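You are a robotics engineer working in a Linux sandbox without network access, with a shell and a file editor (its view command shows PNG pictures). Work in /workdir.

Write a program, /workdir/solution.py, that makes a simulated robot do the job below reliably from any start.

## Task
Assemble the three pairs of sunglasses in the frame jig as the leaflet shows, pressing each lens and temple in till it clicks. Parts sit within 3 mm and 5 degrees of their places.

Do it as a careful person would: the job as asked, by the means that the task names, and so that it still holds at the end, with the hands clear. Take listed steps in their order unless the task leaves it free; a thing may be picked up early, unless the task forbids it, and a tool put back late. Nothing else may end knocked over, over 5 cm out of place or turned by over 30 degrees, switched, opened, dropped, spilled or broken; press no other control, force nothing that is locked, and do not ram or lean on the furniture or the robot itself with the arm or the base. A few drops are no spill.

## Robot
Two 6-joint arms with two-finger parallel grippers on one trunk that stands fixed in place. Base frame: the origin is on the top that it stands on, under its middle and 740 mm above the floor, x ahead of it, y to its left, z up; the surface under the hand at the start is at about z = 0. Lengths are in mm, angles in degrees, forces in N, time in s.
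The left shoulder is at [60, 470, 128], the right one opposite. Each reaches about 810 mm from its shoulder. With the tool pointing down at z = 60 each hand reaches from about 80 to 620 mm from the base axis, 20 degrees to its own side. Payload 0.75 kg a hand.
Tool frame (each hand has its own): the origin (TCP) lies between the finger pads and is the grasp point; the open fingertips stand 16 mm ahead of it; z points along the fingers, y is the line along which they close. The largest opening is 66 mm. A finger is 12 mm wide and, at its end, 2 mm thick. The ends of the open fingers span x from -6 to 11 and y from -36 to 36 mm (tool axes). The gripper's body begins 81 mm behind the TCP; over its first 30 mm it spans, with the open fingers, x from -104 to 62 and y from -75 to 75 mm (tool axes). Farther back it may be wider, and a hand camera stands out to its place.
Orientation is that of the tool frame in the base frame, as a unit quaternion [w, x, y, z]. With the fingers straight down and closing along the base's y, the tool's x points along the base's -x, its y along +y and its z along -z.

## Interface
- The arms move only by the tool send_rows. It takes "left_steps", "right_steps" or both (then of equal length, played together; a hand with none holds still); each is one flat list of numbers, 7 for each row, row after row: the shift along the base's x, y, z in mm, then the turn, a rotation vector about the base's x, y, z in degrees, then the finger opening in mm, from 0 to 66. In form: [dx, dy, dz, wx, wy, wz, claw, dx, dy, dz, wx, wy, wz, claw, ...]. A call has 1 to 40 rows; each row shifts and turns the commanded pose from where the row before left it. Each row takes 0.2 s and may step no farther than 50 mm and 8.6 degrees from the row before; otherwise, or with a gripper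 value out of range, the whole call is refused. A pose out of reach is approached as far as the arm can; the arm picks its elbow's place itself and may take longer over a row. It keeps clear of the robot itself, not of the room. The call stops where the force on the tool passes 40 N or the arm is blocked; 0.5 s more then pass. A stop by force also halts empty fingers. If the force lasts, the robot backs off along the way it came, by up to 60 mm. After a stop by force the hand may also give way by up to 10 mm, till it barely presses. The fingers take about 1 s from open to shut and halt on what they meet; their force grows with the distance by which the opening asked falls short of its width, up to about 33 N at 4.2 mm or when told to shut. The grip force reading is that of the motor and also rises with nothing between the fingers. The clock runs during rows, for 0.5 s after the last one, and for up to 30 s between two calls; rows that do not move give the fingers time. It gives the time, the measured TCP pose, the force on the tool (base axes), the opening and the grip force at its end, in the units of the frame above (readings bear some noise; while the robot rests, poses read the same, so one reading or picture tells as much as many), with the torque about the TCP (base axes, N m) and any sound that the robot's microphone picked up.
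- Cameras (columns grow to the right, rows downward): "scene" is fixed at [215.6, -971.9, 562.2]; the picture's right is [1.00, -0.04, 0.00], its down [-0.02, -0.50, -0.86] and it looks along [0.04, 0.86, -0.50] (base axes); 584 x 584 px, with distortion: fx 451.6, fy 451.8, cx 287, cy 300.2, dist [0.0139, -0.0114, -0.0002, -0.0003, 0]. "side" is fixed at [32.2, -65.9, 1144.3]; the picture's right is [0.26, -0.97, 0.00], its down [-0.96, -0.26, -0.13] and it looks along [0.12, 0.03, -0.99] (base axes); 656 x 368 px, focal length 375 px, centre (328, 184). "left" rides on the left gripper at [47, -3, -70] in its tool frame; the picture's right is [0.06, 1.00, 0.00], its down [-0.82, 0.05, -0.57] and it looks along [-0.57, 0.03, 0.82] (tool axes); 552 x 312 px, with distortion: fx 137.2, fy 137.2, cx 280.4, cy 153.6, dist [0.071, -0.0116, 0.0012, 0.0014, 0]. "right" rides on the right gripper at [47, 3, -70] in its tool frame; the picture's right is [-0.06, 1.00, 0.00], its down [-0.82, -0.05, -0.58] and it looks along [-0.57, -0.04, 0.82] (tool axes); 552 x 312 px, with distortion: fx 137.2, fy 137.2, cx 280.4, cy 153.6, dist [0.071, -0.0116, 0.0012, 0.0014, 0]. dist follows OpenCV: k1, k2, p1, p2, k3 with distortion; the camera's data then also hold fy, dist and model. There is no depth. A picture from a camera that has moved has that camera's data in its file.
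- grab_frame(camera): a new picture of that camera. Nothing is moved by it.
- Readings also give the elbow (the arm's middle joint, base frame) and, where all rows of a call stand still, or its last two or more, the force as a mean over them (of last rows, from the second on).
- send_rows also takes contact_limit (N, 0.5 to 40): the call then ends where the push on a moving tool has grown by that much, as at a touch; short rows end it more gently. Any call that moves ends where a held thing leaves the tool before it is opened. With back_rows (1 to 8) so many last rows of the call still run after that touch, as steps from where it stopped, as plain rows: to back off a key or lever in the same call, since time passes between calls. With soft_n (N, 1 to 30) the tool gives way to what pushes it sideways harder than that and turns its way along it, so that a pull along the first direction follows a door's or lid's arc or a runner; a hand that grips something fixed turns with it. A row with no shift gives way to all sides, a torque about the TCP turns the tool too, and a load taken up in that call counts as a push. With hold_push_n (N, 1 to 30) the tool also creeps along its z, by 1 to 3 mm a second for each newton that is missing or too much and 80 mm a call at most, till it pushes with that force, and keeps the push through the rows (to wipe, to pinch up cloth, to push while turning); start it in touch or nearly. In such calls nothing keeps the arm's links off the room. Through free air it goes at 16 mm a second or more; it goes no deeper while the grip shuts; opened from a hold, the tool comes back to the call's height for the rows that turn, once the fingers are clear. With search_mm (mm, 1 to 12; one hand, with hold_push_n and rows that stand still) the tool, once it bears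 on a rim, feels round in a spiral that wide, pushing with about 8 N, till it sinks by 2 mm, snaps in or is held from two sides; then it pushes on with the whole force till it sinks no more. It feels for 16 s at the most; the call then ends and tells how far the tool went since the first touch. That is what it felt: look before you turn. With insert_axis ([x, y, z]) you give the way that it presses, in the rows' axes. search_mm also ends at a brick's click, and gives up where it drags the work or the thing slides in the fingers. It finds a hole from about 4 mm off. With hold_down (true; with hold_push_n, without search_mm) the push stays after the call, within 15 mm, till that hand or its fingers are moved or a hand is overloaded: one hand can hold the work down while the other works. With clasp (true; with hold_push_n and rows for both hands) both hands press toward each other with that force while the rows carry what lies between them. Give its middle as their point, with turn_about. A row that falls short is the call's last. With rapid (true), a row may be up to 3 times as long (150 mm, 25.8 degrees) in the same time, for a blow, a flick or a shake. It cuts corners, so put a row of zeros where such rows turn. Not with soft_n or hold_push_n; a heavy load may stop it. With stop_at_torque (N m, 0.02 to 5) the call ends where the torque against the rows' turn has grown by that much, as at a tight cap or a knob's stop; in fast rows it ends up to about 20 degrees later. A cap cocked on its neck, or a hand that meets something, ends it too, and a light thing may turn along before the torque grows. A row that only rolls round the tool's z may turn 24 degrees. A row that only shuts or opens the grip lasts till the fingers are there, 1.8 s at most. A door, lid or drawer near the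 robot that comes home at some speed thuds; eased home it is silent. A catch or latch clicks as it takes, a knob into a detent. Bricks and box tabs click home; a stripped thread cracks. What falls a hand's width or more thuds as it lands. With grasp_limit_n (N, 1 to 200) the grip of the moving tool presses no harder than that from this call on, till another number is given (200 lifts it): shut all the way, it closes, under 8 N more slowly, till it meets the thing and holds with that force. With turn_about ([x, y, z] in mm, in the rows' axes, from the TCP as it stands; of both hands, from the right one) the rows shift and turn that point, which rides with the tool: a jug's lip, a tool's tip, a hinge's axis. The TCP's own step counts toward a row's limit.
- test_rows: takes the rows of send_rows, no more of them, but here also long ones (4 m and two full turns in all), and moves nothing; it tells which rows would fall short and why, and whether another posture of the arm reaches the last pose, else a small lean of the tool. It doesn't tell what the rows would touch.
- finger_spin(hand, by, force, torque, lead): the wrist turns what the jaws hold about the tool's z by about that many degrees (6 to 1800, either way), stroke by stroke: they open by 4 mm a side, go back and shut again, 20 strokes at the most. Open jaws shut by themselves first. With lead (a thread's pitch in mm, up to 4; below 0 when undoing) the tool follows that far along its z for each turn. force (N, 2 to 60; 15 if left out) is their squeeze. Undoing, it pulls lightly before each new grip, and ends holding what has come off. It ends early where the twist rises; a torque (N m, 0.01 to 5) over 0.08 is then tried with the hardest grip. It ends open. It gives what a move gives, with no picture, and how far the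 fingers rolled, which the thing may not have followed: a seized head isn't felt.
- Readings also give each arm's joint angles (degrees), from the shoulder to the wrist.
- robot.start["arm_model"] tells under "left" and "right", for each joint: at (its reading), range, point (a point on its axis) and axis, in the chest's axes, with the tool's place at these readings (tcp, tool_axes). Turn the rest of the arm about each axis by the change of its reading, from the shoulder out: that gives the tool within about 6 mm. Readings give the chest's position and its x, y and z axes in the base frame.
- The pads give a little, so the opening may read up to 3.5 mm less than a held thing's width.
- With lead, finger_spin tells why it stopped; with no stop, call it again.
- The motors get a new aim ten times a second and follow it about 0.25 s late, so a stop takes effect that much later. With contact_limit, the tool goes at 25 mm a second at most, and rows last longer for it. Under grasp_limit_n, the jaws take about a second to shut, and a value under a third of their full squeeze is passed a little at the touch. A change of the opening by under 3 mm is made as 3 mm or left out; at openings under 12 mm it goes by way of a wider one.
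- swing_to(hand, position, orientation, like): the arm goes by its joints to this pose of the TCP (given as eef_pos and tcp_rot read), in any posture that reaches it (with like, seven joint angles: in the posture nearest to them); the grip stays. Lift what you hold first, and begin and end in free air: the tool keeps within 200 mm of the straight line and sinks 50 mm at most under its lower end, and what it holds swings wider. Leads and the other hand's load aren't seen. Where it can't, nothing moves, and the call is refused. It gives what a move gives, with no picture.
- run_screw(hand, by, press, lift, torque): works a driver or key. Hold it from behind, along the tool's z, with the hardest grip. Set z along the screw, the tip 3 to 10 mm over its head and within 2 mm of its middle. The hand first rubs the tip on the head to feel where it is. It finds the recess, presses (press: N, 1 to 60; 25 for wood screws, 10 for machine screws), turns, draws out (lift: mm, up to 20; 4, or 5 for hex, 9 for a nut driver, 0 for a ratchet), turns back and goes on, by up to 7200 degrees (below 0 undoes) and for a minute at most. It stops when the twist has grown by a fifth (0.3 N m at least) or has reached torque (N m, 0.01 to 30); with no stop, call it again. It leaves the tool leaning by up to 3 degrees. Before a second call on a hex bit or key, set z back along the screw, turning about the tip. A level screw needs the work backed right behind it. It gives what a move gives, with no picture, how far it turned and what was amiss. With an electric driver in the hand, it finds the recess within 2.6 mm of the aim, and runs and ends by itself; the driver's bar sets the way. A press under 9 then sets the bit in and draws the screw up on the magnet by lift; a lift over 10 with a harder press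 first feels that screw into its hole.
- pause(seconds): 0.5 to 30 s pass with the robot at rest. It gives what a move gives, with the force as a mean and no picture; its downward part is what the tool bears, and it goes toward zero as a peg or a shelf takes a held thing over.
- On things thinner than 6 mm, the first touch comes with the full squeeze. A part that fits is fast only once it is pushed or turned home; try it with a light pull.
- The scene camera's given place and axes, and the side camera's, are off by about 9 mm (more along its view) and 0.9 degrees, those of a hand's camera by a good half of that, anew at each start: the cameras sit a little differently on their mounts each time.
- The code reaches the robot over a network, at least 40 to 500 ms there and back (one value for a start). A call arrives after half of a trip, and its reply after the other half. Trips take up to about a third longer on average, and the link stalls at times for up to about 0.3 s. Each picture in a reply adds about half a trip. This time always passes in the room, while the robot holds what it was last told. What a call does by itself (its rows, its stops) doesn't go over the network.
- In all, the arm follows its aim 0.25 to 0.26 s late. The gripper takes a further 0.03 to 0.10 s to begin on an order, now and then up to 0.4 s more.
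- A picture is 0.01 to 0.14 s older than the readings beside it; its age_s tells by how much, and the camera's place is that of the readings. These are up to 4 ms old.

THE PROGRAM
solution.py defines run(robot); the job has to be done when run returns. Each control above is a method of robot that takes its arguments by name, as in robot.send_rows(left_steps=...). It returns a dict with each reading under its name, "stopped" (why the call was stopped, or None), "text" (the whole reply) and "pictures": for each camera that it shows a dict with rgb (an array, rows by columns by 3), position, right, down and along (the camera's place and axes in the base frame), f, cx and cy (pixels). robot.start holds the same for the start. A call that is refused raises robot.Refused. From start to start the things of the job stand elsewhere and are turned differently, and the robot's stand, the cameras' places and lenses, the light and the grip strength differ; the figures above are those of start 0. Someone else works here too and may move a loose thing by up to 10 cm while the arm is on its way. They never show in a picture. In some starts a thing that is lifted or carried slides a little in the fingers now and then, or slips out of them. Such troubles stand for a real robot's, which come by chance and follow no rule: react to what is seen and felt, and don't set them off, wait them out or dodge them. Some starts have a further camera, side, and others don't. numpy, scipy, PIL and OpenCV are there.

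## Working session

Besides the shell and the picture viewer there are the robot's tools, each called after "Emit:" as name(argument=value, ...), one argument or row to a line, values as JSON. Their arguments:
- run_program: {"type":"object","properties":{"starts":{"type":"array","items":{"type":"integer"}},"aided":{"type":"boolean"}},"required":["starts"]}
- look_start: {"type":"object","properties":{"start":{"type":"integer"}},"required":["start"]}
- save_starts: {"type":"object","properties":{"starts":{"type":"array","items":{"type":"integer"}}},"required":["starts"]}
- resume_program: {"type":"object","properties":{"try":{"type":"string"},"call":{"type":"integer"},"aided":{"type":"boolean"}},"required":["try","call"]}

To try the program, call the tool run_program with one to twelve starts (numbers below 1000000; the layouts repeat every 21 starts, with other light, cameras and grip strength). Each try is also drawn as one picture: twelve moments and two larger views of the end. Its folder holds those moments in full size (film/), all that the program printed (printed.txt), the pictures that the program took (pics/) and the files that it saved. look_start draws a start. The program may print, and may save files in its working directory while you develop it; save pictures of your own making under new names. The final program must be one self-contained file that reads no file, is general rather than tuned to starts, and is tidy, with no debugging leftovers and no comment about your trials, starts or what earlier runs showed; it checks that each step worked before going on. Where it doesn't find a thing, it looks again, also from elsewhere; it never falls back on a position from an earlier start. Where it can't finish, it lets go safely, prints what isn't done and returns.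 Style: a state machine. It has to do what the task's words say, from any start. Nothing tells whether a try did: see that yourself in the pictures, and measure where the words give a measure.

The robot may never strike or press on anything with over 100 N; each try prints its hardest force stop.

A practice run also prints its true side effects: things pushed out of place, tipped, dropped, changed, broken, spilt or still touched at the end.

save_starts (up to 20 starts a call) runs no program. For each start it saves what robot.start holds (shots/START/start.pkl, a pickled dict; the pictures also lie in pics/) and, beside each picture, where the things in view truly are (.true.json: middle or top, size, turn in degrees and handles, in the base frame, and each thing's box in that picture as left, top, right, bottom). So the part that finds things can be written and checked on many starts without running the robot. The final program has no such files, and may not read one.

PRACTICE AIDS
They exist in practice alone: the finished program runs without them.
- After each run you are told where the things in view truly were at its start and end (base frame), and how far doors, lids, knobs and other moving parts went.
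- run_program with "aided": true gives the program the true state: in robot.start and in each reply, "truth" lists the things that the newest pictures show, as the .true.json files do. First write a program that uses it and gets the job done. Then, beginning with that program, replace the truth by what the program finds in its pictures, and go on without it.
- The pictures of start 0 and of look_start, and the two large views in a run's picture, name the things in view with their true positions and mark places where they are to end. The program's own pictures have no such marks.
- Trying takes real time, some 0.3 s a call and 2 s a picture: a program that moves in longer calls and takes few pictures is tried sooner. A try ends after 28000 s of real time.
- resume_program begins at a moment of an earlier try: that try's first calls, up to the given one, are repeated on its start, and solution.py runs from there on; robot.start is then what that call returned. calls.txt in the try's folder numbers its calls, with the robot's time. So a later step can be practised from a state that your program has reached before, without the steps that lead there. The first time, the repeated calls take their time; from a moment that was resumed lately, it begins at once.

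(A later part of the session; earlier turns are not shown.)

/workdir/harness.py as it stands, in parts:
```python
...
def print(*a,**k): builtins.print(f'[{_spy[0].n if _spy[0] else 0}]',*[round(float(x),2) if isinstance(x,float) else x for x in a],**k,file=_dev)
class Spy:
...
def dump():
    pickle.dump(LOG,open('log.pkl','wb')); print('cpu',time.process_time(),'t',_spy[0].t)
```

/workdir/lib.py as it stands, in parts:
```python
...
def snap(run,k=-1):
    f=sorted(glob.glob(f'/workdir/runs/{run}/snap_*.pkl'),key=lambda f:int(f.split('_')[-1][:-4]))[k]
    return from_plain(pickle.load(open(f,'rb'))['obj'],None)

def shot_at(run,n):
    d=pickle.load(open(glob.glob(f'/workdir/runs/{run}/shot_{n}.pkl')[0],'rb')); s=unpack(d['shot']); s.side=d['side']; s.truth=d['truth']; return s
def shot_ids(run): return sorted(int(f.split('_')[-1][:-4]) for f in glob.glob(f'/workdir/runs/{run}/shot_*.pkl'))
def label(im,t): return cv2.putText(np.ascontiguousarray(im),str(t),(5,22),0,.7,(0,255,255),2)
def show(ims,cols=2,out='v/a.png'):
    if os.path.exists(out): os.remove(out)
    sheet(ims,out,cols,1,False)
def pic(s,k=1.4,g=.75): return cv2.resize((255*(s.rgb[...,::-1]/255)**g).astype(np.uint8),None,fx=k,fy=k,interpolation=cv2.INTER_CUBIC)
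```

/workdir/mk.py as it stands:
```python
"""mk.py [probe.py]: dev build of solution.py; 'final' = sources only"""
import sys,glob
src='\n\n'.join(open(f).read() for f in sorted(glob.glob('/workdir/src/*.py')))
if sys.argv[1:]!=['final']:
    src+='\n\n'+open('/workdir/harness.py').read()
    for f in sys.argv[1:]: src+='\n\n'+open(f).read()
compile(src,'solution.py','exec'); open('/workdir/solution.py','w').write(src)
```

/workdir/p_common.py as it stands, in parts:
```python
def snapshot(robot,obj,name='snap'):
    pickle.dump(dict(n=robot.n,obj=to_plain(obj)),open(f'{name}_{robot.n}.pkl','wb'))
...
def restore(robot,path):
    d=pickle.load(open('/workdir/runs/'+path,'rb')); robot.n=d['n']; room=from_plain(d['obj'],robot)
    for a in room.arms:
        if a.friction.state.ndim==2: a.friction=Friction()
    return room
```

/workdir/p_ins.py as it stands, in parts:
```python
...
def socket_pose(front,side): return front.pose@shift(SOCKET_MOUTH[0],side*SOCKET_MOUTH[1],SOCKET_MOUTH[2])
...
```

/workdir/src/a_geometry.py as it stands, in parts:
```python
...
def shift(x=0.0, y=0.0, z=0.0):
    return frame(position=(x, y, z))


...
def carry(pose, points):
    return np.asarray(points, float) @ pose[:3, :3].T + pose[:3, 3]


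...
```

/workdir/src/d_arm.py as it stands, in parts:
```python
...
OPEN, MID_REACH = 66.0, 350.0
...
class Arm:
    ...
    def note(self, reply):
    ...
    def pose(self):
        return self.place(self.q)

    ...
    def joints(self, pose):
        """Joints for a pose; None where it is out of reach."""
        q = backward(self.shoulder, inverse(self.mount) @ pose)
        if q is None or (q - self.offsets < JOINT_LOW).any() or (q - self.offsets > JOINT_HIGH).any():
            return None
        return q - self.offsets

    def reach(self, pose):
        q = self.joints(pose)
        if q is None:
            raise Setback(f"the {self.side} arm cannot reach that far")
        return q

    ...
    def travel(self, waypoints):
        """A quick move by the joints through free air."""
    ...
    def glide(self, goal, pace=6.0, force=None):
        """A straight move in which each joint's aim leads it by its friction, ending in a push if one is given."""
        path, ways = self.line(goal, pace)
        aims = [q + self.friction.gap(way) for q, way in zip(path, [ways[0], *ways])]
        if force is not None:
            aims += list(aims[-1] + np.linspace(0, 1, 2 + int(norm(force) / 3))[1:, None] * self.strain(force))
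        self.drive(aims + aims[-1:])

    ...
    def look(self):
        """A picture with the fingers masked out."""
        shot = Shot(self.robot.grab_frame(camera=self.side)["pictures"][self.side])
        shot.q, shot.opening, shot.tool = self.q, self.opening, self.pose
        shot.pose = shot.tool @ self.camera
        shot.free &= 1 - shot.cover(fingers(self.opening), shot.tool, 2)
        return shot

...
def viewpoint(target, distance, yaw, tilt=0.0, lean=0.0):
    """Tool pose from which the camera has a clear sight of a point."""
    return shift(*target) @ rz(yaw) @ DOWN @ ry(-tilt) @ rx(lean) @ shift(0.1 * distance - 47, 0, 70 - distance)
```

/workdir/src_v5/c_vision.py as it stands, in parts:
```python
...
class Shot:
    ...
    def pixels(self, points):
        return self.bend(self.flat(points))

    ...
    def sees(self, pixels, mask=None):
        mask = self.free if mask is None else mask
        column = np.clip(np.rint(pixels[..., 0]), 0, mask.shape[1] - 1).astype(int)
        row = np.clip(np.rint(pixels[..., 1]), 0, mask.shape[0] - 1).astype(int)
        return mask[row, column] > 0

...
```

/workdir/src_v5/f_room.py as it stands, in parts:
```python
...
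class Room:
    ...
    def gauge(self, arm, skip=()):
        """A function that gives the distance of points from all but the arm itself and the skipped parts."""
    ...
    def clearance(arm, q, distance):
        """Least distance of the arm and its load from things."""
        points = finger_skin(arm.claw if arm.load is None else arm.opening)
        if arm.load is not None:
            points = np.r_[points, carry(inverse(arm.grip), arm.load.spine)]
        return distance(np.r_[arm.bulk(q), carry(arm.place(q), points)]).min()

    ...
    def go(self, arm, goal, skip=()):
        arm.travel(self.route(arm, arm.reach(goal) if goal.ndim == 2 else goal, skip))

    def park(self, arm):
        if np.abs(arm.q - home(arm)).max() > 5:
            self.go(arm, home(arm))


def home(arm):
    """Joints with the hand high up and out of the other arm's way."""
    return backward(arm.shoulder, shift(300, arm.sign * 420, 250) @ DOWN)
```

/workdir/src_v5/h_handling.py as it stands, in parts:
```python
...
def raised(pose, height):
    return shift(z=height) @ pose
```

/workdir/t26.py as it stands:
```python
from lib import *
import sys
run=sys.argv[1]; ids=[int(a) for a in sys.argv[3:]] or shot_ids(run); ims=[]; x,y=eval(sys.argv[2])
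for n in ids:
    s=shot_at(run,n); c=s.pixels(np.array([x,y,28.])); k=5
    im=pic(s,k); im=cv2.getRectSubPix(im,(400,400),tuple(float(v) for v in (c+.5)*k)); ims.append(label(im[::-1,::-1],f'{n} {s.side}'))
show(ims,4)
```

Emit:
resume_program(
  try="027_start15",
  call=314,
)

```text
start 15: the program ran to its end; ended at 467 s after 11 calls; force stops 0; side effects: none; picture: runs/028_start15/film.png
truly, at the start (base frame, mm): black sunglass front middle [334.0, -17.0, 18.0], turned -97.0 degrees; brown sunglass front middle [332.0, 335.0, 19.0], turned 139.0 degrees; red sunglass front middle [157.0, 144.0, 10.0], turned -150.0 degrees; green left-hand lens middle [430.0, -143.0, 25.0], turned -90.0 degrees; green right-hand lens middle [430.0, -217.0, 25.0], turned -90.0 degrees; orange left-hand lens middle [278.0, -143.0, 25.0], turned -90.0 degrees; orange right-hand lens middle [278.0, -217.0, 25.0], turned -90.0 degrees; grey left-hand lens middle [354.0, -143.0, 25.0], turned -90.0 degrees; grey right-hand lens middle [354.0, -217.0, 25.0], turned -90.0 degrees; black left-hand plug-in temple middle [140.0, -217.0, 4.0], turned -158.0 degrees; black right-hand plug-in temple middle [383.0, -302.0, 38.0], turned 9.0 degrees; brown left-hand plug-in temple middle [531.0, -286.0, 4.0], turned -61.0 degrees; brown right-hand plug-in temple middle [462.0, -460.0, 3.0], turned 100.0 degrees; red left-hand plug-in temple middle [203.0, -41.0, 4.0], turned -48.0 degrees; red right-hand plug-in temple middle [507.0, -415.0, 3.0], turned 66.0 degrees; lens rest middle [355.0, -180.0, 12.0], turned -90.0 degrees
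truly, at the end (base frame, mm): black sunglass front middle [275.0, 20.0, 18.0], turned -90.0 degrees; brown sunglass front middle [355.0, 19.0, 18.0], turned -90.0 degrees; red sunglass front middle [436.0, 19.0, 18.0], turned -90.0 degrees; green left-hand lens middle [430.0, -143.0, 25.0], turned -90.0 degrees; green right-hand lens middle [430.0, -217.0, 25.0], turned -90.0 degrees; orange left-hand lens middle [278.0, -143.0, 25.0], turned -90.0 degrees; orange right-hand lens middle [278.0, -217.0, 25.0], turned -90.0 degrees; grey left-hand lens middle [354.0, -143.0, 25.0], turned -90.0 degrees; grey right-hand lens middle [354.0, -217.0, 25.0], turned -90.0 degrees; black left-hand plug-in temple middle [270.0, 80.0, 92.0], turned -92.0 degrees; black right-hand plug-in temple middle [383.0, -302.0, 38.0], turned 9.0 degrees; brown left-hand plug-in temple middle [531.0, -286.0, 4.0], turned -61.0 degrees; brown right-hand plug-in temple middle [462.0, -460.0, 3.0], turned 100.0 degrees; red left-hand plug-in temple middle [203.0, -41.0, 4.0], turned -48.0 degrees; red right-hand plug-in temple middle [507.0, -415.0, 3.0], turned 66.0 degrees; front rest middle [319.0, 251.0, 9.0], turned -88.0 degrees
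```

```bash
cd /workdir && cat runs/028_start15/dev.txt | cut -c1-200; python t26.py 028_start15 '(-69,66)'
```

```text
[0] 027_start15/snap_314.pkl
[315]   F 3 [-0.36 -1.67 -5.03 -0.09  0.35 -0.56] [-0.1, 0.5, 7.1] 6.3 None
[316]   F 6 [-0.4  -1.86 -5.14 -0.19  0.25 -0.48] [0.7, 2.3, 9.0] 6.3 None
[317]   F 9 [ 0.2  -1.62 -5.1  -0.19  0.23 -0.86] [1.2, 3.0, 12.0] 6.3 None
[318]   F 12 [ 0.07 -2.34 -5.25 -0.46  0.11 -0.83] [1.2, 2.5, 14.4] 6.3 None
[319]    >> t=463.2 None heard: snap
[319]   F 15 [ 0.   -2.5  -6.17 -0.69 -0.08 -1.15] [3.1, 9.6, 17.3] 6.3 snap
[325] cpu 0.53 t 466.2
```

Emit:
resume_program(
  try="027_start15",
  call=291,
)

```text
start 15: the program ran to its end; ended at 444 s after 11 calls; force stops 0; side effects: none; picture: runs/029_start15/film.png
truly, at the start (base frame, mm): black sunglass front middle [334.0, -17.0, 18.0], turned -97.0 degrees; brown sunglass front middle [332.0, 335.0, 19.0], turned 139.0 degrees; red sunglass front middle [157.0, 144.0, 10.0], turned -150.0 degrees; green left-hand lens middle [430.0, -143.0, 25.0], turned -90.0 degrees; green right-hand lens middle [430.0, -217.0, 25.0], turned -90.0 degrees; orange left-hand lens middle [278.0, -143.0, 25.0], turned -90.0 degrees; orange right-hand lens middle [278.0, -217.0, 25.0], turned -90.0 degrees; grey left-hand lens middle [354.0, -143.0, 25.0], turned -90.0 degrees; grey right-hand lens middle [354.0, -217.0, 25.0], turned -90.0 degrees; black left-hand plug-in temple middle [140.0, -217.0, 4.0], turned -158.0 degrees; black right-hand plug-in temple middle [383.0, -302.0, 38.0], turned 9.0 degrees; brown left-hand plug-in temple middle [531.0, -286.0, 4.0], turned -61.0 degrees; brown right-hand plug-in temple middle [462.0, -460.0, 3.0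], turned 100.0 degrees; red left-hand plug-in temple middle [203.0, -41.0, 4.0], turned -48.0 degrees; red right-hand plug-in temple middle [507.0, -415.0, 3.0], turned 66.0 degrees; lens rest middle [355.0, -180.0, 12.0], turned -90.0 degrees
truly, at the end (base frame, mm): black sunglass front middle [275.0, 21.0, 18.0], turned -90.0 degrees; brown sunglass front middle [355.0, 19.0, 18.0], turned -90.0 degrees; red sunglass front middle [436.0, 19.0, 18.0], turned -90.0 degrees; green left-hand lens middle [430.0, -143.0, 25.0], turned -90.0 degrees; green right-hand lens middle [430.0, -217.0, 25.0], turned -90.0 degrees; orange left-hand lens middle [278.0, -143.0, 25.0], turned -90.0 degrees; orange right-hand lens middle [278.0, -217.0, 25.0], turned -90.0 degrees; grey left-hand lens middle [354.0, -143.0, 25.0], turned -90.0 degrees; grey right-hand lens middle [354.0, -217.0, 25.0], turned -90.0 degrees; black left-hand plug-in temple middle [271.0, 81.0, 92.0], turned -90.0 degrees; black right-hand plug-in temple middle [383.0, -302.0, 38.0], turned 9.0 degrees; brown left-hand plug-in temple middle [531.0, -286.0, 4.0], turned -61.0 degrees; brown right-hand plug-in temple middle [462.0, -460.0, 3.0], turned 100.0 degrees; red left-hand plug-in temple middle [203.0, -41.0, 4.0], turned -48.0 degrees; red right-hand plug-in temple middle [507.0, -415.0, 3.0], turned 66.0 degrees; front rest middle [319.0, 251.0, 9.0], turned -88.0 degrees
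```

Emit:
resume_program(
  try="027_start15",
  call=370,
)

```text
start 15: the program ran to its end; ended at 529 s after 15 calls; force stops 0; side effects: none; picture: runs/030_start15/film.png
truly, at the start (base frame, mm): black sunglass front middle [334.0, -17.0, 18.0], turned -97.0 degrees; brown sunglass front middle [332.0, 335.0, 19.0], turned 139.0 degrees; red sunglass front middle [157.0, 144.0, 10.0], turned -150.0 degrees; green left-hand lens middle [430.0, -143.0, 25.0], turned -90.0 degrees; green right-hand lens middle [430.0, -217.0, 25.0], turned -90.0 degrees; orange left-hand lens middle [278.0, -143.0, 25.0], turned -90.0 degrees; orange right-hand lens middle [278.0, -217.0, 25.0], turned -90.0 degrees; grey left-hand lens middle [354.0, -143.0, 25.0], turned -90.0 degrees; grey right-hand lens middle [354.0, -217.0, 25.0], turned -90.0 degrees; black left-hand plug-in temple middle [140.0, -217.0, 4.0], turned -158.0 degrees; black right-hand plug-in temple middle [383.0, -302.0, 38.0], turned 9.0 degrees; brown left-hand plug-in temple middle [531.0, -286.0, 4.0], turned -61.0 degrees; brown right-hand plug-in temple middle [462.0, -460.0, 3.0], turned 100.0 degrees; red left-hand plug-in temple middle [203.0, -41.0, 4.0], turned -48.0 degrees; red right-hand plug-in temple middle [507.0, -415.0, 3.0], turned 66.0 degrees; lens rest middle [355.0, -180.0, 12.0], turned -90.0 degrees
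truly, at the end (base frame, mm): black sunglass front middle [276.0, 19.0, 18.0], turned -90.0 degrees; brown sunglass front middle [355.0, 19.0, 18.0], turned -90.0 degrees; red sunglass front middle [436.0, 19.0, 18.0], turned -90.0 degrees; green left-hand lens middle [430.0, -143.0, 25.0], turned -90.0 degrees; green right-hand lens middle [430.0, -217.0, 25.0], turned -90.0 degrees; orange left-hand lens middle [278.0, -143.0, 25.0], turned -90.0 degrees; orange right-hand lens middle [278.0, -217.0, 25.0], turned -90.0 degrees; grey left-hand lens middle [354.0, -143.0, 25.0], turned -90.0 degrees; grey right-hand lens middle [354.0, -217.0, 25.0], turned -90.0 degrees; black left-hand plug-in temple middle [271.0, 80.0, 92.0], turned -90.0 degrees; black right-hand plug-in temple middle [383.0, -302.0, 38.0], turned 9.0 degrees; brown left-hand plug-in temple middle [531.0, -286.0, 4.0], turned -61.0 degrees; brown right-hand plug-in temple middle [462.0, -460.0, 3.0], turned 100.0 degrees; red left-hand plug-in temple middle [203.0, -41.0, 4.0], turned -48.0 degrees; red right-hand plug-in temple middle [507.0, -415.0, 3.0], turned 66.0 degrees; front rest middle [319.0, 251.0, 9.0], turned -88.0 degrees
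```

Emit:
resume_program(
  try="027_start15",
  call=332,
)

```text
start 15: the program ran to its end; ended at 494 s after 18 calls; force stops 0; side effects: sun black front is still touched; picture: runs/031_start15/film.png
truly, at the start (base frame, mm): black sunglass front middle [334.0, -17.0, 18.0], turned -97.0 degrees; brown sunglass front middle [332.0, 335.0, 19.0], turned 139.0 degrees; red sunglass front middle [157.0, 144.0, 10.0], turned -150.0 degrees; green left-hand lens middle [430.0, -143.0, 25.0], turned -90.0 degrees; green right-hand lens middle [430.0, -217.0, 25.0], turned -90.0 degrees; orange left-hand lens middle [278.0, -143.0, 25.0], turned -90.0 degrees; orange right-hand lens middle [278.0, -217.0, 25.0], turned -90.0 degrees; grey left-hand lens middle [354.0, -143.0, 25.0], turned -90.0 degrees; grey right-hand lens middle [354.0, -217.0, 25.0], turned -90.0 degrees; black left-hand plug-in temple middle [140.0, -217.0, 4.0], turned -158.0 degrees; black right-hand plug-in temple middle [383.0, -302.0, 38.0], turned 9.0 degrees; brown left-hand plug-in temple middle [531.0, -286.0, 4.0], turned -61.0 degrees; brown right-hand plug-in temple middle [462.0, -460.0, 3.0], turned 100.0 degrees; red left-hand plug-in temple middle [203.0, -41.0, 4.0], turned -48.0 degrees; red right-hand plug-in temple middle [507.0, -415.0, 3.0], turned 66.0 degrees; lens rest middle [355.0, -180.0, 12.0], turned -90.0 degrees
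truly, at the end (base frame, mm): black sunglass front middle [276.0, 21.0, 18.0], turned -90.0 degrees; brown sunglass front middle [355.0, 19.0, 18.0], turned -90.0 degrees; red sunglass front middle [436.0, 19.0, 18.0], turned -90.0 degrees; green left-hand lens middle [430.0, -143.0, 25.0], turned -90.0 degrees; green right-hand lens middle [430.0, -217.0, 25.0], turned -90.0 degrees; orange left-hand lens middle [278.0, -143.0, 25.0], turned -90.0 degrees; orange right-hand lens middle [278.0, -217.0, 25.0], turned -90.0 degrees; grey left-hand lens middle [354.0, -143.0, 25.0], turned -90.0 degrees; grey right-hand lens middle [354.0, -217.0, 25.0], turned -90.0 degrees; black left-hand plug-in temple middle [251.0, 58.0, 18.0], turned -104.0 degrees; black right-hand plug-in temple middle [383.0, -302.0, 38.0], turned 9.0 degrees; brown left-hand plug-in temple middle [531.0, -286.0, 4.0], turned -61.0 degrees; brown right-hand plug-in temple middle [462.0, -460.0, 3.0], turned 100.0 degrees; red left-hand plug-in temple middle [203.0, -41.0, 4.0], turned -48.0 degrees; red right-hand plug-in temple middle [507.0, -415.0, 3.0], turned 66.0 degrees; front rest middle [319.0, 251.0, 9.0], turned -88.0 degrees
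```

```bash
cd /workdir; cat runs/029_start15/dev.txt runs/030_start15/dev.txt runs/031_start15/dev.txt | cut -c1-200; cat > t28.py <<'E'
from lib import *
ims=[]
for run in ('028_start15','029_start15','030_start15','031_start15'):
  for n in shot_ids(run):
    s=shot_at(run,n); c=s.pixels(np.array([-69,66,28.])); k=5
    im=pic(s,k); im=cv2.getRectSubPix(im,(400,400),tuple(float(v) for v in (c+.5)*k)); ims.append(label(im[::-1,::-1],f'{run[:3]} {n} {s.side}'))
show(ims,4)
E
python t28.py
```

```text
[0] 027_start15/snap_291.pkl
[292]   F 3 [ 0.82  0.56 -1.78 -0.81  0.46  0.89] [-0.5, -0.5, 8.1] 6.3 None
[293]   F 6 [ 0.23  0.15 -5.51 -1.15  0.34  0.89] [0.4, 0.8, 8.7] 6.3 None
[294]   F 9 [ 0.38 -0.   -5.68 -1.26  0.47  0.47] [-1.3, 0.4, 12.2] 6.3 None
[295]   F 12 [ 0.17 -0.52 -6.   -1.42  0.45  0.57] [-1.9, -0.1, 13.1] 6.3 None
[296]    >> t=440.0 None heard: snap
[296]   F 15 [ 0.35 -0.66 -6.47 -1.53  0.29  0.38] [1.4, 3.4, 18.2] 6.3 snap
[302] cpu 0.53 t 443.0
[0] 027_start15/snap_370.pkl
[371]   F 3 [ 0.85  0.91 -1.17 -0.93  0.77 -0.24] [0.1, -0.1, 7.9] 6.3 None
[372]   F 6 [ 0.74  0.82 -1.16 -0.78  0.85 -0.37] [-1.1, 1.2, 8.9] 6.3 None
[373]   F 9 [ 0.77  0.84 -1.6  -0.84  0.84 -0.54] [0.8, 0.1, 13.7] 6.3 None
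[374]   F 12 [ 0.47  0.04 -1.75 -1.08  0.82 -0.58] [0.6, 2.0, 15.2] 6.3 None
[375]   F 15 [ 0.55  0.04 -1.78 -1.18  0.74 -0.7 ] [1.7, 3.7, 19.8] 6.3 None
[376]   F 18 [ 0.98 -0.15 -1.86 -1.16  0.49 -1.09] [2.1, 6.0, 21.9] 6.3 None
[377]   F 21 [ 0.4  -0.72 -2.06 -1.28  0.65 -1.03] [-0.2, 3.6, 24.1] 6.3 None
[378]   F 24 [ 0.53 -1.47 -3.8  -1.59  0.31 -1.27] [0.1, 5.1, 26.5] 6.3 None
[379]    >> t=524.8 None heard: snap
[379]   F 27 [  0.21  -5.   -12.39  -2.49   0.21  -1.23] [3.2, 8.6, 25.4] 6.3 snap
[385] cpu 0.55 t 528.4
[0] 027_start15/snap_332.pkl
[333]   F 3 [ 0.61  1.72  0.37 -0.48  0.62  0.52] [1.6, 3.6, 6.3] 6.3 None
[334]   F 6 [ 0.67  1.66  0.37 -0.4   0.59  0.43] [1.8, 4.6, 8.8] 6.3 None
[335]   F 9 [ 0.74  1.33  0.29 -0.62  0.56  0.14] [4.1, 6.6, 13.6] 6.3 None
[336]   F 12 [ 0.69  1.08  0.27 -0.68  0.48  0.18] [2.6, 6.7, 16.1] 6.3 None
[337]   F 15 [ 0.88  0.02  0.09 -0.79  0.34 -0.11] [4.1, 7.1, 18.4] 6.3 None
[338]   F 18 [ 0.44 -0.78 -0.33 -0.94  0.59 -0.11] [-1.4, 3.4, 21.6] 6.3 None
[339]   F 21 [ 1.07 -1.47 -1.14 -1.21  0.6  -0.47] [3.2, 4.2, 25.5] 6.3 None
[340]   F 24 [ 0.82 -2.35 -2.5  -1.53  0.47 -0.3 ] [1.0, 2.0, 26.2] 6.3 None
[341]   F 27 [ 1.42 -4.67 -5.36 -1.94  0.31 -0.59] [-0.7, 0.3, 27.8] 6.3 None
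[342]   F 30 [ 2.19 -7.52 -8.86 -2.65  0.07 -0.67] [-2.2, -5.4, 29.6] 6.5 None
[343]   F 33 [  1.66 -11.01 -13.97  -3.44  -0.31  -0.46] [-4.1, -9.8, 30.8] 6.5 None
[344]    >> t=490.4 stopped in row 3 (right hand): the held thing left the tool; the commanded pose is now the measured one stopped in row 3 (right hand): the held thing left the tool; the commanded p
[344]   F 36 [ -1.17 -22.45 -47.5   -6.68   0.82  -0.7 ] [-0.4, -1.7, 1.5] 0.0 None
[350] cpu 0.51 t 493.6
```

View /workdir/v/a.png

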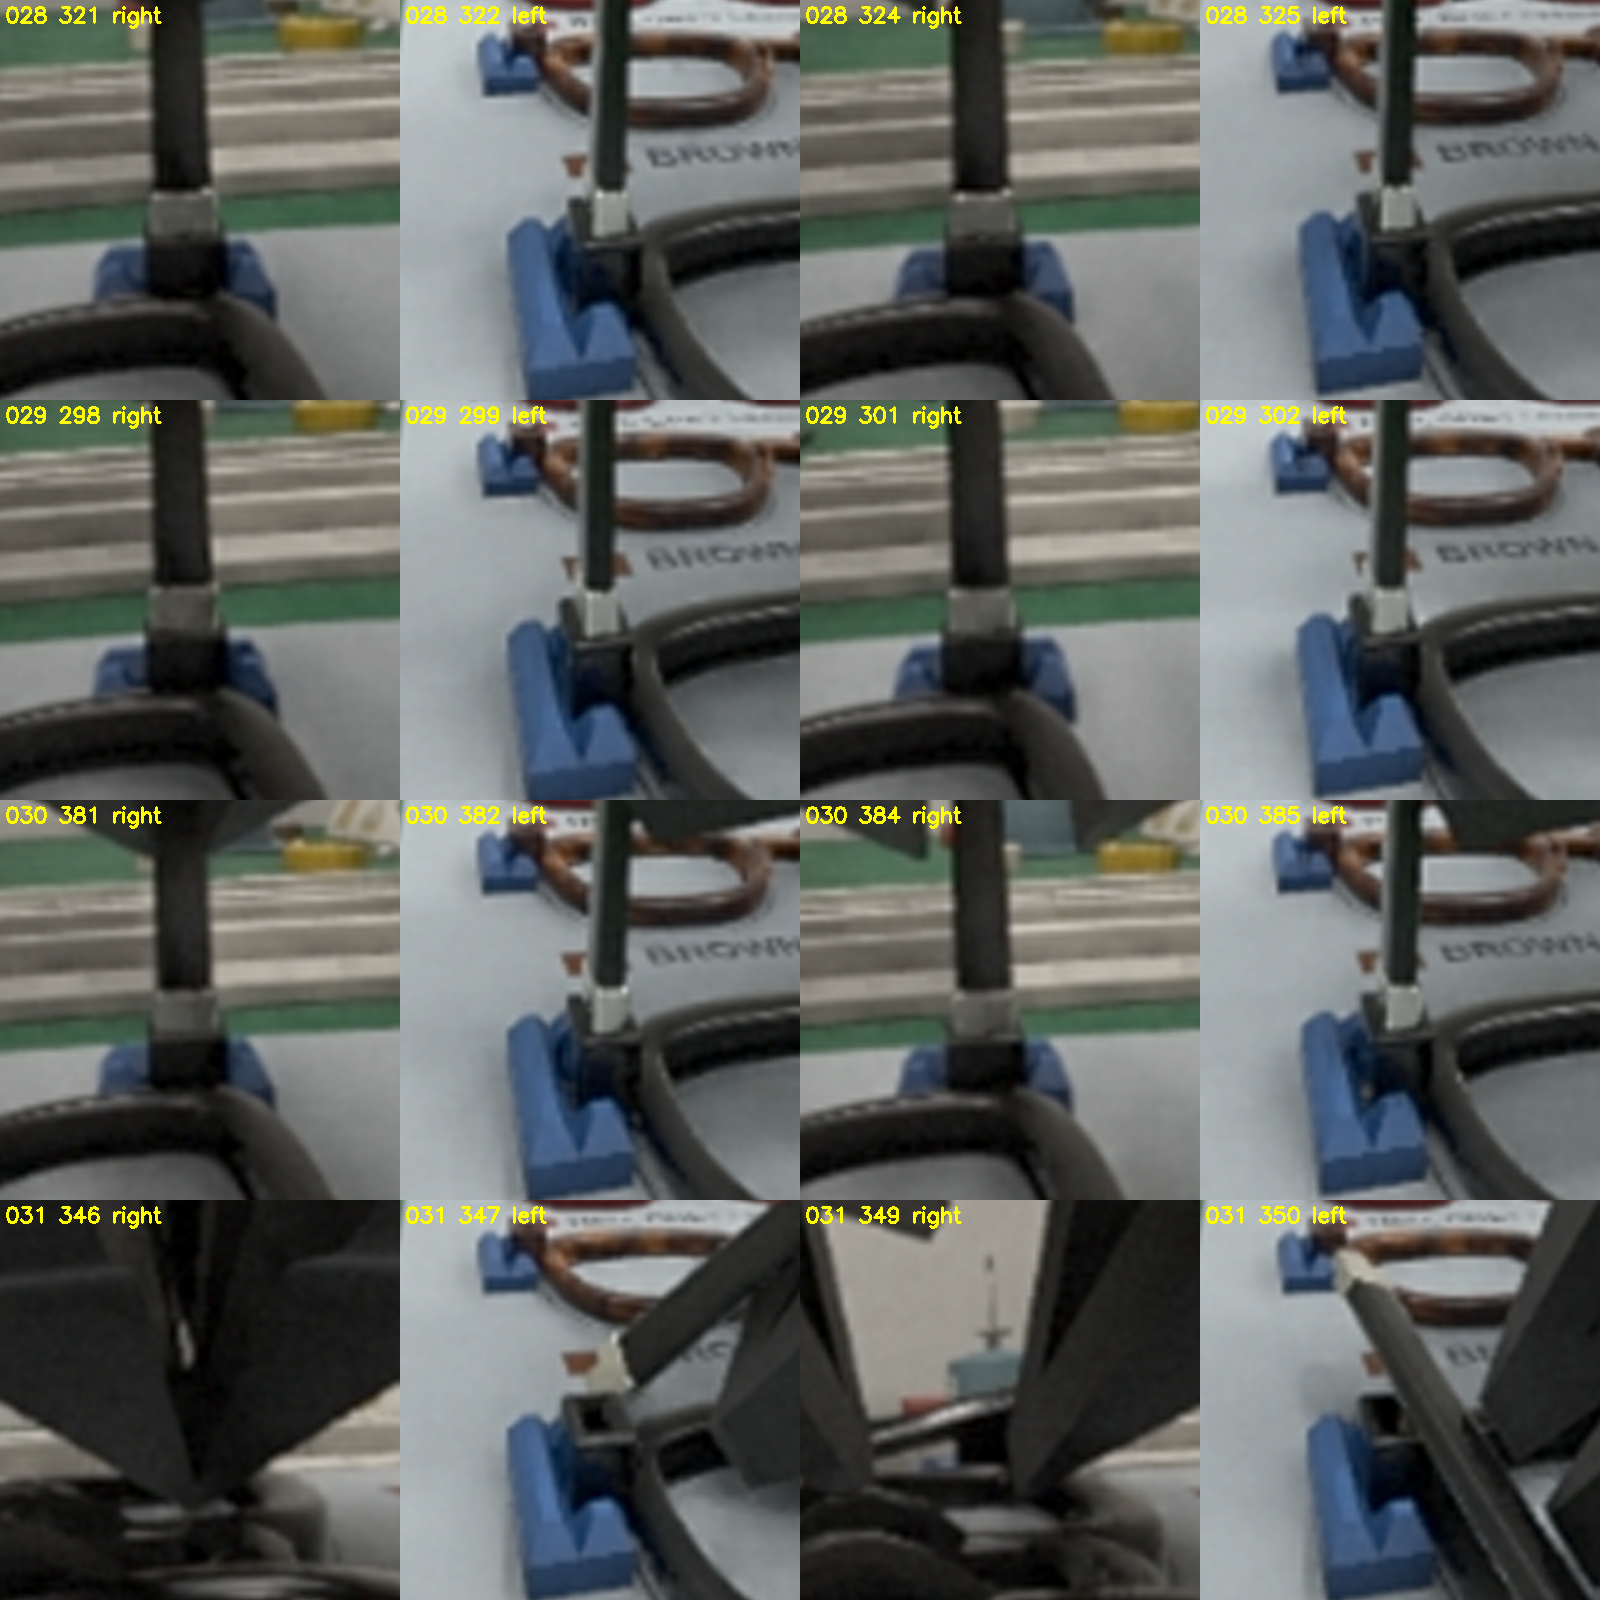

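```bash
cd /workdir
cat ba.py m_temple.py; tail -2 runs/028_start15/calls.txt; ls runs/028_start15
```

```text
from lib import *
def adjust(build,x,sx,obs,poses,priors,widths=(3,2,1.5,1,1,.7,.7),kind='dark',spacing=2.0,swell=None,verbose=True,reg=None):
    """obs: (shot,pose index,extra,swell index); build(x,extra)->pieces"""
    x=np.array(x,float); x0=x.copy(); n=len(x); P0=[p.copy() for p in poses]; poses=[p.copy() for p in poses]
    ns=max(o[3] for o in obs)+1; N=n+6*len(poses)+ns; sw=np.zeros(ns)
    for width in widths:
        cache={}; rows=[]
        for shot,k,extra,si in obs:
            if extra not in cache:
                pcs=build(x,extra); c=np.concatenate(pcs)
                dc=np.stack([(np.concatenate(build(x+1e-3*e,extra))-c)/1e-3 for e in np.eye(n)],-1) if n else np.zeros((len(c),3,0))
                cache[extra]=pcs,c,dc
            pcs,c,dc=cache[extra]; T=poses[k]; cw=carry(T,c)
            a,b,sh=outline_edges(shot,pcs,cw,spacing); pts=sh*cw[a]+(1-sh)*cw[b]
            g=search_lines(shot,pts,unit(cw[b]-cw[a]),kind,np.ceil(2.2*width+.4)) if len(pts) else None
            if g is None: continue
            idx=cKDTree(pts).query(g[0])[1]
            dp=sh[idx,:,None]*dc[a[idx]]+(1-sh[idx,:,None])*dc[b[idx]]
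            J=np.c_[np.einsum('ni,nij->nj',g[1]@T[:3,:3],dp),g[1],np.radians(np.cross(g[0]-T[:3,3],g[1])),np.ones(len(idx))]
            rows.append((np.r_[np.arange(n),n+6*k+np.arange(6),N-ns+si],J,g[2],g[3]))
        pull=np.zeros((N,N)); goal=np.zeros(N)
        pull[:n,:n]=np.diag(1/np.square(sx*np.ones(n))); goal[:n]=x0-x
        for k in range(len(poses)):
            s=slice(n+6*k,n+6*k+6); pull[s,s]=priors[k]; goal[s]=difference(P0[k],poses[k])
        pull[N-ns:,N-ns:]=np.eye(ns)/(swell or .3)**2
        step=np.zeros(N); step[N-ns:]=sw
        for it in range(4):
            H=pull.copy(); r=pull@goal; sc=[]; er=[]
            if reg is not None: H[:n,:n]+=reg.T@reg; r[:n]-=reg.T@reg@x
            for cols,J,off,st in rows:
                near=st*np.exp(-.5*((off-(J@step[cols])[:,None])/width)**2); tot=near.sum(1); tg=(near*off).sum(1)/(tot+1e-9); f=tot/(tot+.15)
                W=J.T*(f/width**2); H[np.ix_(cols,cols)]+=W@J; r[cols]+=W@tg; sc.append(np.minimum(f/.8,1).mean()); er.append((tg-J@step[cols])[f>.5])
            step=np.linalg.solve(H,r)
        x+=step[:n]; sw=step[N-ns:]
        poses=[nudged(p,step[n+6*k:]) for k,p in enumerate(poses)]
        if verbose: print(width,'score',np.mean(sc).round(3),'mad',np.median(abs(np.concatenate(er))).round(3),'swell',sw)
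    return x,poses,np.sqrt(np.diag(np.linalg.inv(H)))[:n]
from ba import *
K0=np.array([(0,0,12,4.1,2),(0,0,35,3.8,2),(0,0,60,3.2,2),(0,0.5,82,2.6,2),(-.6,1.3,94,2.5,2),(-3.5,2.3,105,2.5,2),(-9,3.4,113.5,2.7,2),(-15,4.6,120,3,2),(-25,7,132.5,3.4,2),(-34.4,9.5,144,3.3,2)])
def build(x,hand=1):
    k=x[:50].reshape(10,5); c=k[:,:3]; t=unit(np.gradient(c*[1,0,1],axis=0)); w=t[:,::-1]*[1,0,-1]
    ca,cb=x[50:52]
    sec=[(1,cb),(ca,1),(-ca,1),(-1,cb),(-1,-cb),(-ca,-1),(ca,-1),(1,-cb)]
    loops=np.stack([c+w*(u*k[:,3:4])+np.array([0,1,0])*(v*k[:,4:5]) for u,v in sec],1)
    pa,pb,pl,ka,kb,kl=x[52:58]
    pcs=[box((-pa,pa),(-pb,pb),(0,pl)),box((-ka,ka),(-kb,kb),(pl,kl))]+[np.r_[a,b] for a,b in zip(loops,loops[1:])]
    return [p*[1,hand,1] for p in pcs]
x0=np.r_[K0.ravel(),.7,.45,3,1.5,6,4.4,2.4,12]
sx=np.r_[np.array([(.05,.05,.3,.6,.6)]+[(.05,1,.01,.6,.6)]*2+[(1.5,2,.01,.6,.6)]*6+[(1.5,3,1.5,.6,.6)]).ravel(),.15,.15,np.full(6,.7)]
def lie(p,head,left=1): return shift(*p)@rz(head)@frame(np.array([(0,-left,0),(0,0,-left),(1,0,0)]).T)
if __name__=='__main__':
    obs=[];poses=[]
    S=shots('010_start6'); M,T=mounts('010_start6')
    for k,(name,ids,p,head) in enumerate((('black right-hand plug-in temple',range(38,49),(62,28,2.5),186.3),('brown left-hand plug-in temple',range(49,56),(-66,-23,2.5),7))):
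        t=T[name]; F=M['right']@shift(*t['centre'][:2],0)@rz(t['yaw']-90)@lie(p,head); sh=[S[i] for i in ids]
        res=[]
        for hand in (1,-1):
            m=Model(build(x0,hand))
            f=max((fit(lambda P,r:[g for s in sh for g in m.observe(s,P,r)],F@shift(0,-dz,0)@rz(a)@rx(b),information(4,4,4,10,10,10),(5,3,2,1,.7)) for dz,a,b in ((0,0,0),(3,15,0),(3,-15,0),(3,0,3))),key=lambda f:f.score)
            print(name,hand,f.score,difference(f.pose,F)); res.append((f.score,hand,f.pose))
        _,hand,P=max(res,key=lambda r:r[0])
        for s in sh: obs.append((s,len(poses),hand,k)); poses.append(P)
    x,P,sd=adjust(build,x0,sx,obs,poses,[information(.6,.6,.6,.25,.25,.25)]*len(poses),widths=(2,1.5,1,1),swell=.1)
    for it in range(3):
        for k in (0,1):
            ii=[i for i,o in enumerate(obs) if o[3]==k]; m=Model(build(x,obs[ii[0]][2]))
            f=fit(lambda Q,r:[g for i in ii for g in m.observe(obs[i][0],Q,r)],poses[ii[0]],information(4,4,4,10,10,10),(2,1,.7)); print(f.score,f.pose[:3,:3].T.round(3).tolist(),f.pose[:3,3])
            for i in ii: poses[i]=f.pose
        x,P,sd=adjust(build,x,sx,obs,poses,[information(.6,.6,.6,.25,.25,.25)]*len(poses),widths=(1,.7,.5),swell=.1,verbose=it==2)
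    print(x[:50].reshape(10,5),x[50:],'\n',sd[50:]); print(np.array([difference(a,b) for a,b in zip(P,poses)]))
    pickle.dump((x,P),open('temple.pkl','wb'))
    c=np.concatenate(build(x)); print(c.min(0),c.max(0))
    sheet([draw(obs[i][0],[(build(x,obs[i][2]),P[i])],s=3)[0:390,440:1240] for i in (3,5,8,9,12,16)],'v/a.png',cols=2,s=1,flip=False)
324 466.4 s grab_frame
325 466.6 s grab_frame
calls.txt
dev.txt
film
film.png
log.pkl
pics
printed.txt
shot_321.pkl
shot_322.pkl
shot_324.pkl
shot_325.pkl
snap_322.pkl
solution.py
```

```bash
cd /workdir && cat > p9.py <<'E'
def run(robot):
  robot=Spy(robot)
  try:
    room=restore(robot,'028_start15/snap_322.pkl'); robot.n=325; F={p.colour:p for p in room.parts[:3]}; L,R=room.arms; part=R.load; front=F['black']
    R.note(robot.start); R.claw=20; R.load=None; S=socket_pose(front,1); part.pose=raised(S,-6)
    R.glide(R.pose@shift(0,0,-40),8); R.claw=OPEN; L.travel([L.reach(shift(-40,60,60)@L.pose),home(L)]); room.park(R)
    for arm,yaws in ((L,(0,-20,-50,-90,-125,20)),(R,(0,25,55,90,120,-25))):
        for yaw in yaws:
            for z,d,tilt in ((45,105,62),(135,105,68),(90,150,70),(150,110,25)):
                q=arm.joints(viewpoint(S[:3,3]*[1,1,0]+[-10*(z>100),0,z],d,yaw,tilt))
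                if q is None or room.clearance(arm,q,room.gauge(arm))<14: continue
                try: room.go(arm,q); print(arm.side,yaw,z,d,tilt,arm.look().n)
                except Setback as e: print(e)
        room.park(arm)
    snapshot(robot,room)
  except Exception: print(traceback.format_exc())
  finally: dump()
E
python mk.py p_common.py p_exp.py p_ins.py p9.py
```

```text
(no output)
```

Emit:
resume_program(
  try="028_start15",
  call=325,
)

```text
start 15: the program ran to its end; ended at 669 s after 68 calls; force stops 0; side effects: none; picture: runs/032_start15/film.png
truly, at the start (base frame, mm): black sunglass front middle [334.0, -17.0, 18.0], turned -97.0 degrees; brown sunglass front middle [332.0, 335.0, 19.0], turned 139.0 degrees; red sunglass front middle [157.0, 144.0, 10.0], turned -150.0 degrees; green left-hand lens middle [430.0, -143.0, 25.0], turned -90.0 degrees; green right-hand lens middle [430.0, -217.0, 25.0], turned -90.0 degrees; orange left-hand lens middle [278.0, -143.0, 25.0], turned -90.0 degrees; orange right-hand lens middle [278.0, -217.0, 25.0], turned -90.0 degrees; grey left-hand lens middle [354.0, -143.0, 25.0], turned -90.0 degrees; grey right-hand lens middle [354.0, -217.0, 25.0], turned -90.0 degrees; black left-hand plug-in temple middle [140.0, -217.0, 4.0], turned -158.0 degrees; black right-hand plug-in temple middle [383.0, -302.0, 38.0], turned 9.0 degrees; brown left-hand plug-in temple middle [531.0, -286.0, 4.0], turned -61.0 degrees; brown right-hand plug-in temple middle [462.0, -460.0, 3.0], turned 100.0 degrees; red left-hand plug-in temple middle [203.0, -41.0, 4.0], turned -48.0 degrees; red right-hand plug-in temple middle [507.0, -415.0, 3.0], turned 66.0 degrees; lens rest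 middle [355.0, -180.0, 12.0], turned -90.0 degrees
truly, at the end (base frame, mm): black sunglass front middle [275.0, 20.0, 18.0], turned -90.0 degrees; brown sunglass front middle [355.0, 19.0, 18.0], turned -90.0 degrees; red sunglass front middle [436.0, 19.0, 18.0], turned -90.0 degrees; green left-hand lens middle [430.0, -143.0, 25.0], turned -90.0 degrees; green right-hand lens middle [430.0, -217.0, 25.0], turned -90.0 degrees; orange left-hand lens middle [278.0, -143.0, 25.0], turned -90.0 degrees; orange right-hand lens middle [278.0, -217.0, 25.0], turned -90.0 degrees; grey left-hand lens middle [354.0, -143.0, 25.0], turned -90.0 degrees; grey right-hand lens middle [354.0, -217.0, 25.0], turned -90.0 degrees; black left-hand plug-in temple middle [270.0, 80.0, 92.0], turned -92.0 degrees; black right-hand plug-in temple middle [383.0, -302.0, 38.0], turned 9.0 degrees; brown left-hand plug-in temple middle [531.0, -286.0, 4.0], turned -61.0 degrees; brown right-hand plug-in temple middle [462.0, -460.0, 3.0], turned 100.0 degrees; red left-hand plug-in temple middle [203.0, -41.0, 4.0], turned -48.0 degrees; red right-hand plug-in temple middle [507.0, -415.0, 3.0], turned 66.0 degrees; temple holder middle [375.0, -322.0, 17.0], turned -90.0 degrees
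```

```bash
cd /workdir && cat runs/032_start15/dev.txt | cut -c1-200
```

```text
[330] left 0 45 105 62 330
[332] left 0 135 105 68 332
[334] left 0 90 150 70 334
[336] left 0 150 110 25 336
[338] left -20 45 105 62 338
[340] left -20 135 105 68 340
[342] left -20 90 150 70 342
[344] left -20 150 110 25 344
[344] the left arm finds no free way
[346] left -50 90 150 70 346
[348] left -50 150 110 25 348
[350] left -90 45 105 62 350
[353] left -90 135 105 68 353
[355] left -90 90 150 70 355
[357] left -90 150 110 25 357
[359] left -125 45 105 62 359
[361] left -125 135 105 68 361
[363] left -125 90 150 70 363
[365] left -125 150 110 25 365
[367] left 20 45 105 62 367
[369] left 20 150 110 25 369
[372] right 0 45 105 62 372
[374] right 25 45 105 62 374
[376] right 55 45 105 62 376
[378] right 55 135 105 68 378
[380] right 55 90 150 70 380
[382] right 55 150 110 25 382
[384] right 90 45 105 62 384
[386] right 90 90 150 70 386
[388] right 90 150 110 25 388
[390] right 120 45 105 62 390
[392] right 120 90 150 70 392
[393] cpu 65.94 t 669.0
```

```bash
cd /workdir && cat > t29.py <<'E'
from lib import *
room=snap('032_start15'); part=[p for p in room.parts if p.kind=='temple' and p.colour=='black' and p.side==1][0]
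ims=[]
for n in (330,332,340,350,353,363,378,386):
    s=shot_at('032_start15',n); P=carry(part.pose,part.spine); uv=s.pixels(P); ok=s.sees(uv); c=(uv[ok].min(0)+uv[ok].max(0))/2; k=4
    im=pic(s,k); im=cv2.getRectSubPix(im,(400,800),tuple(float(v) for v in (c+.5)*k)); ims.append(label(im[::-1,::-1],f'{n} {s.side}'))
show(ims,4)
E
python t29.py
```

```text
(no output)
```

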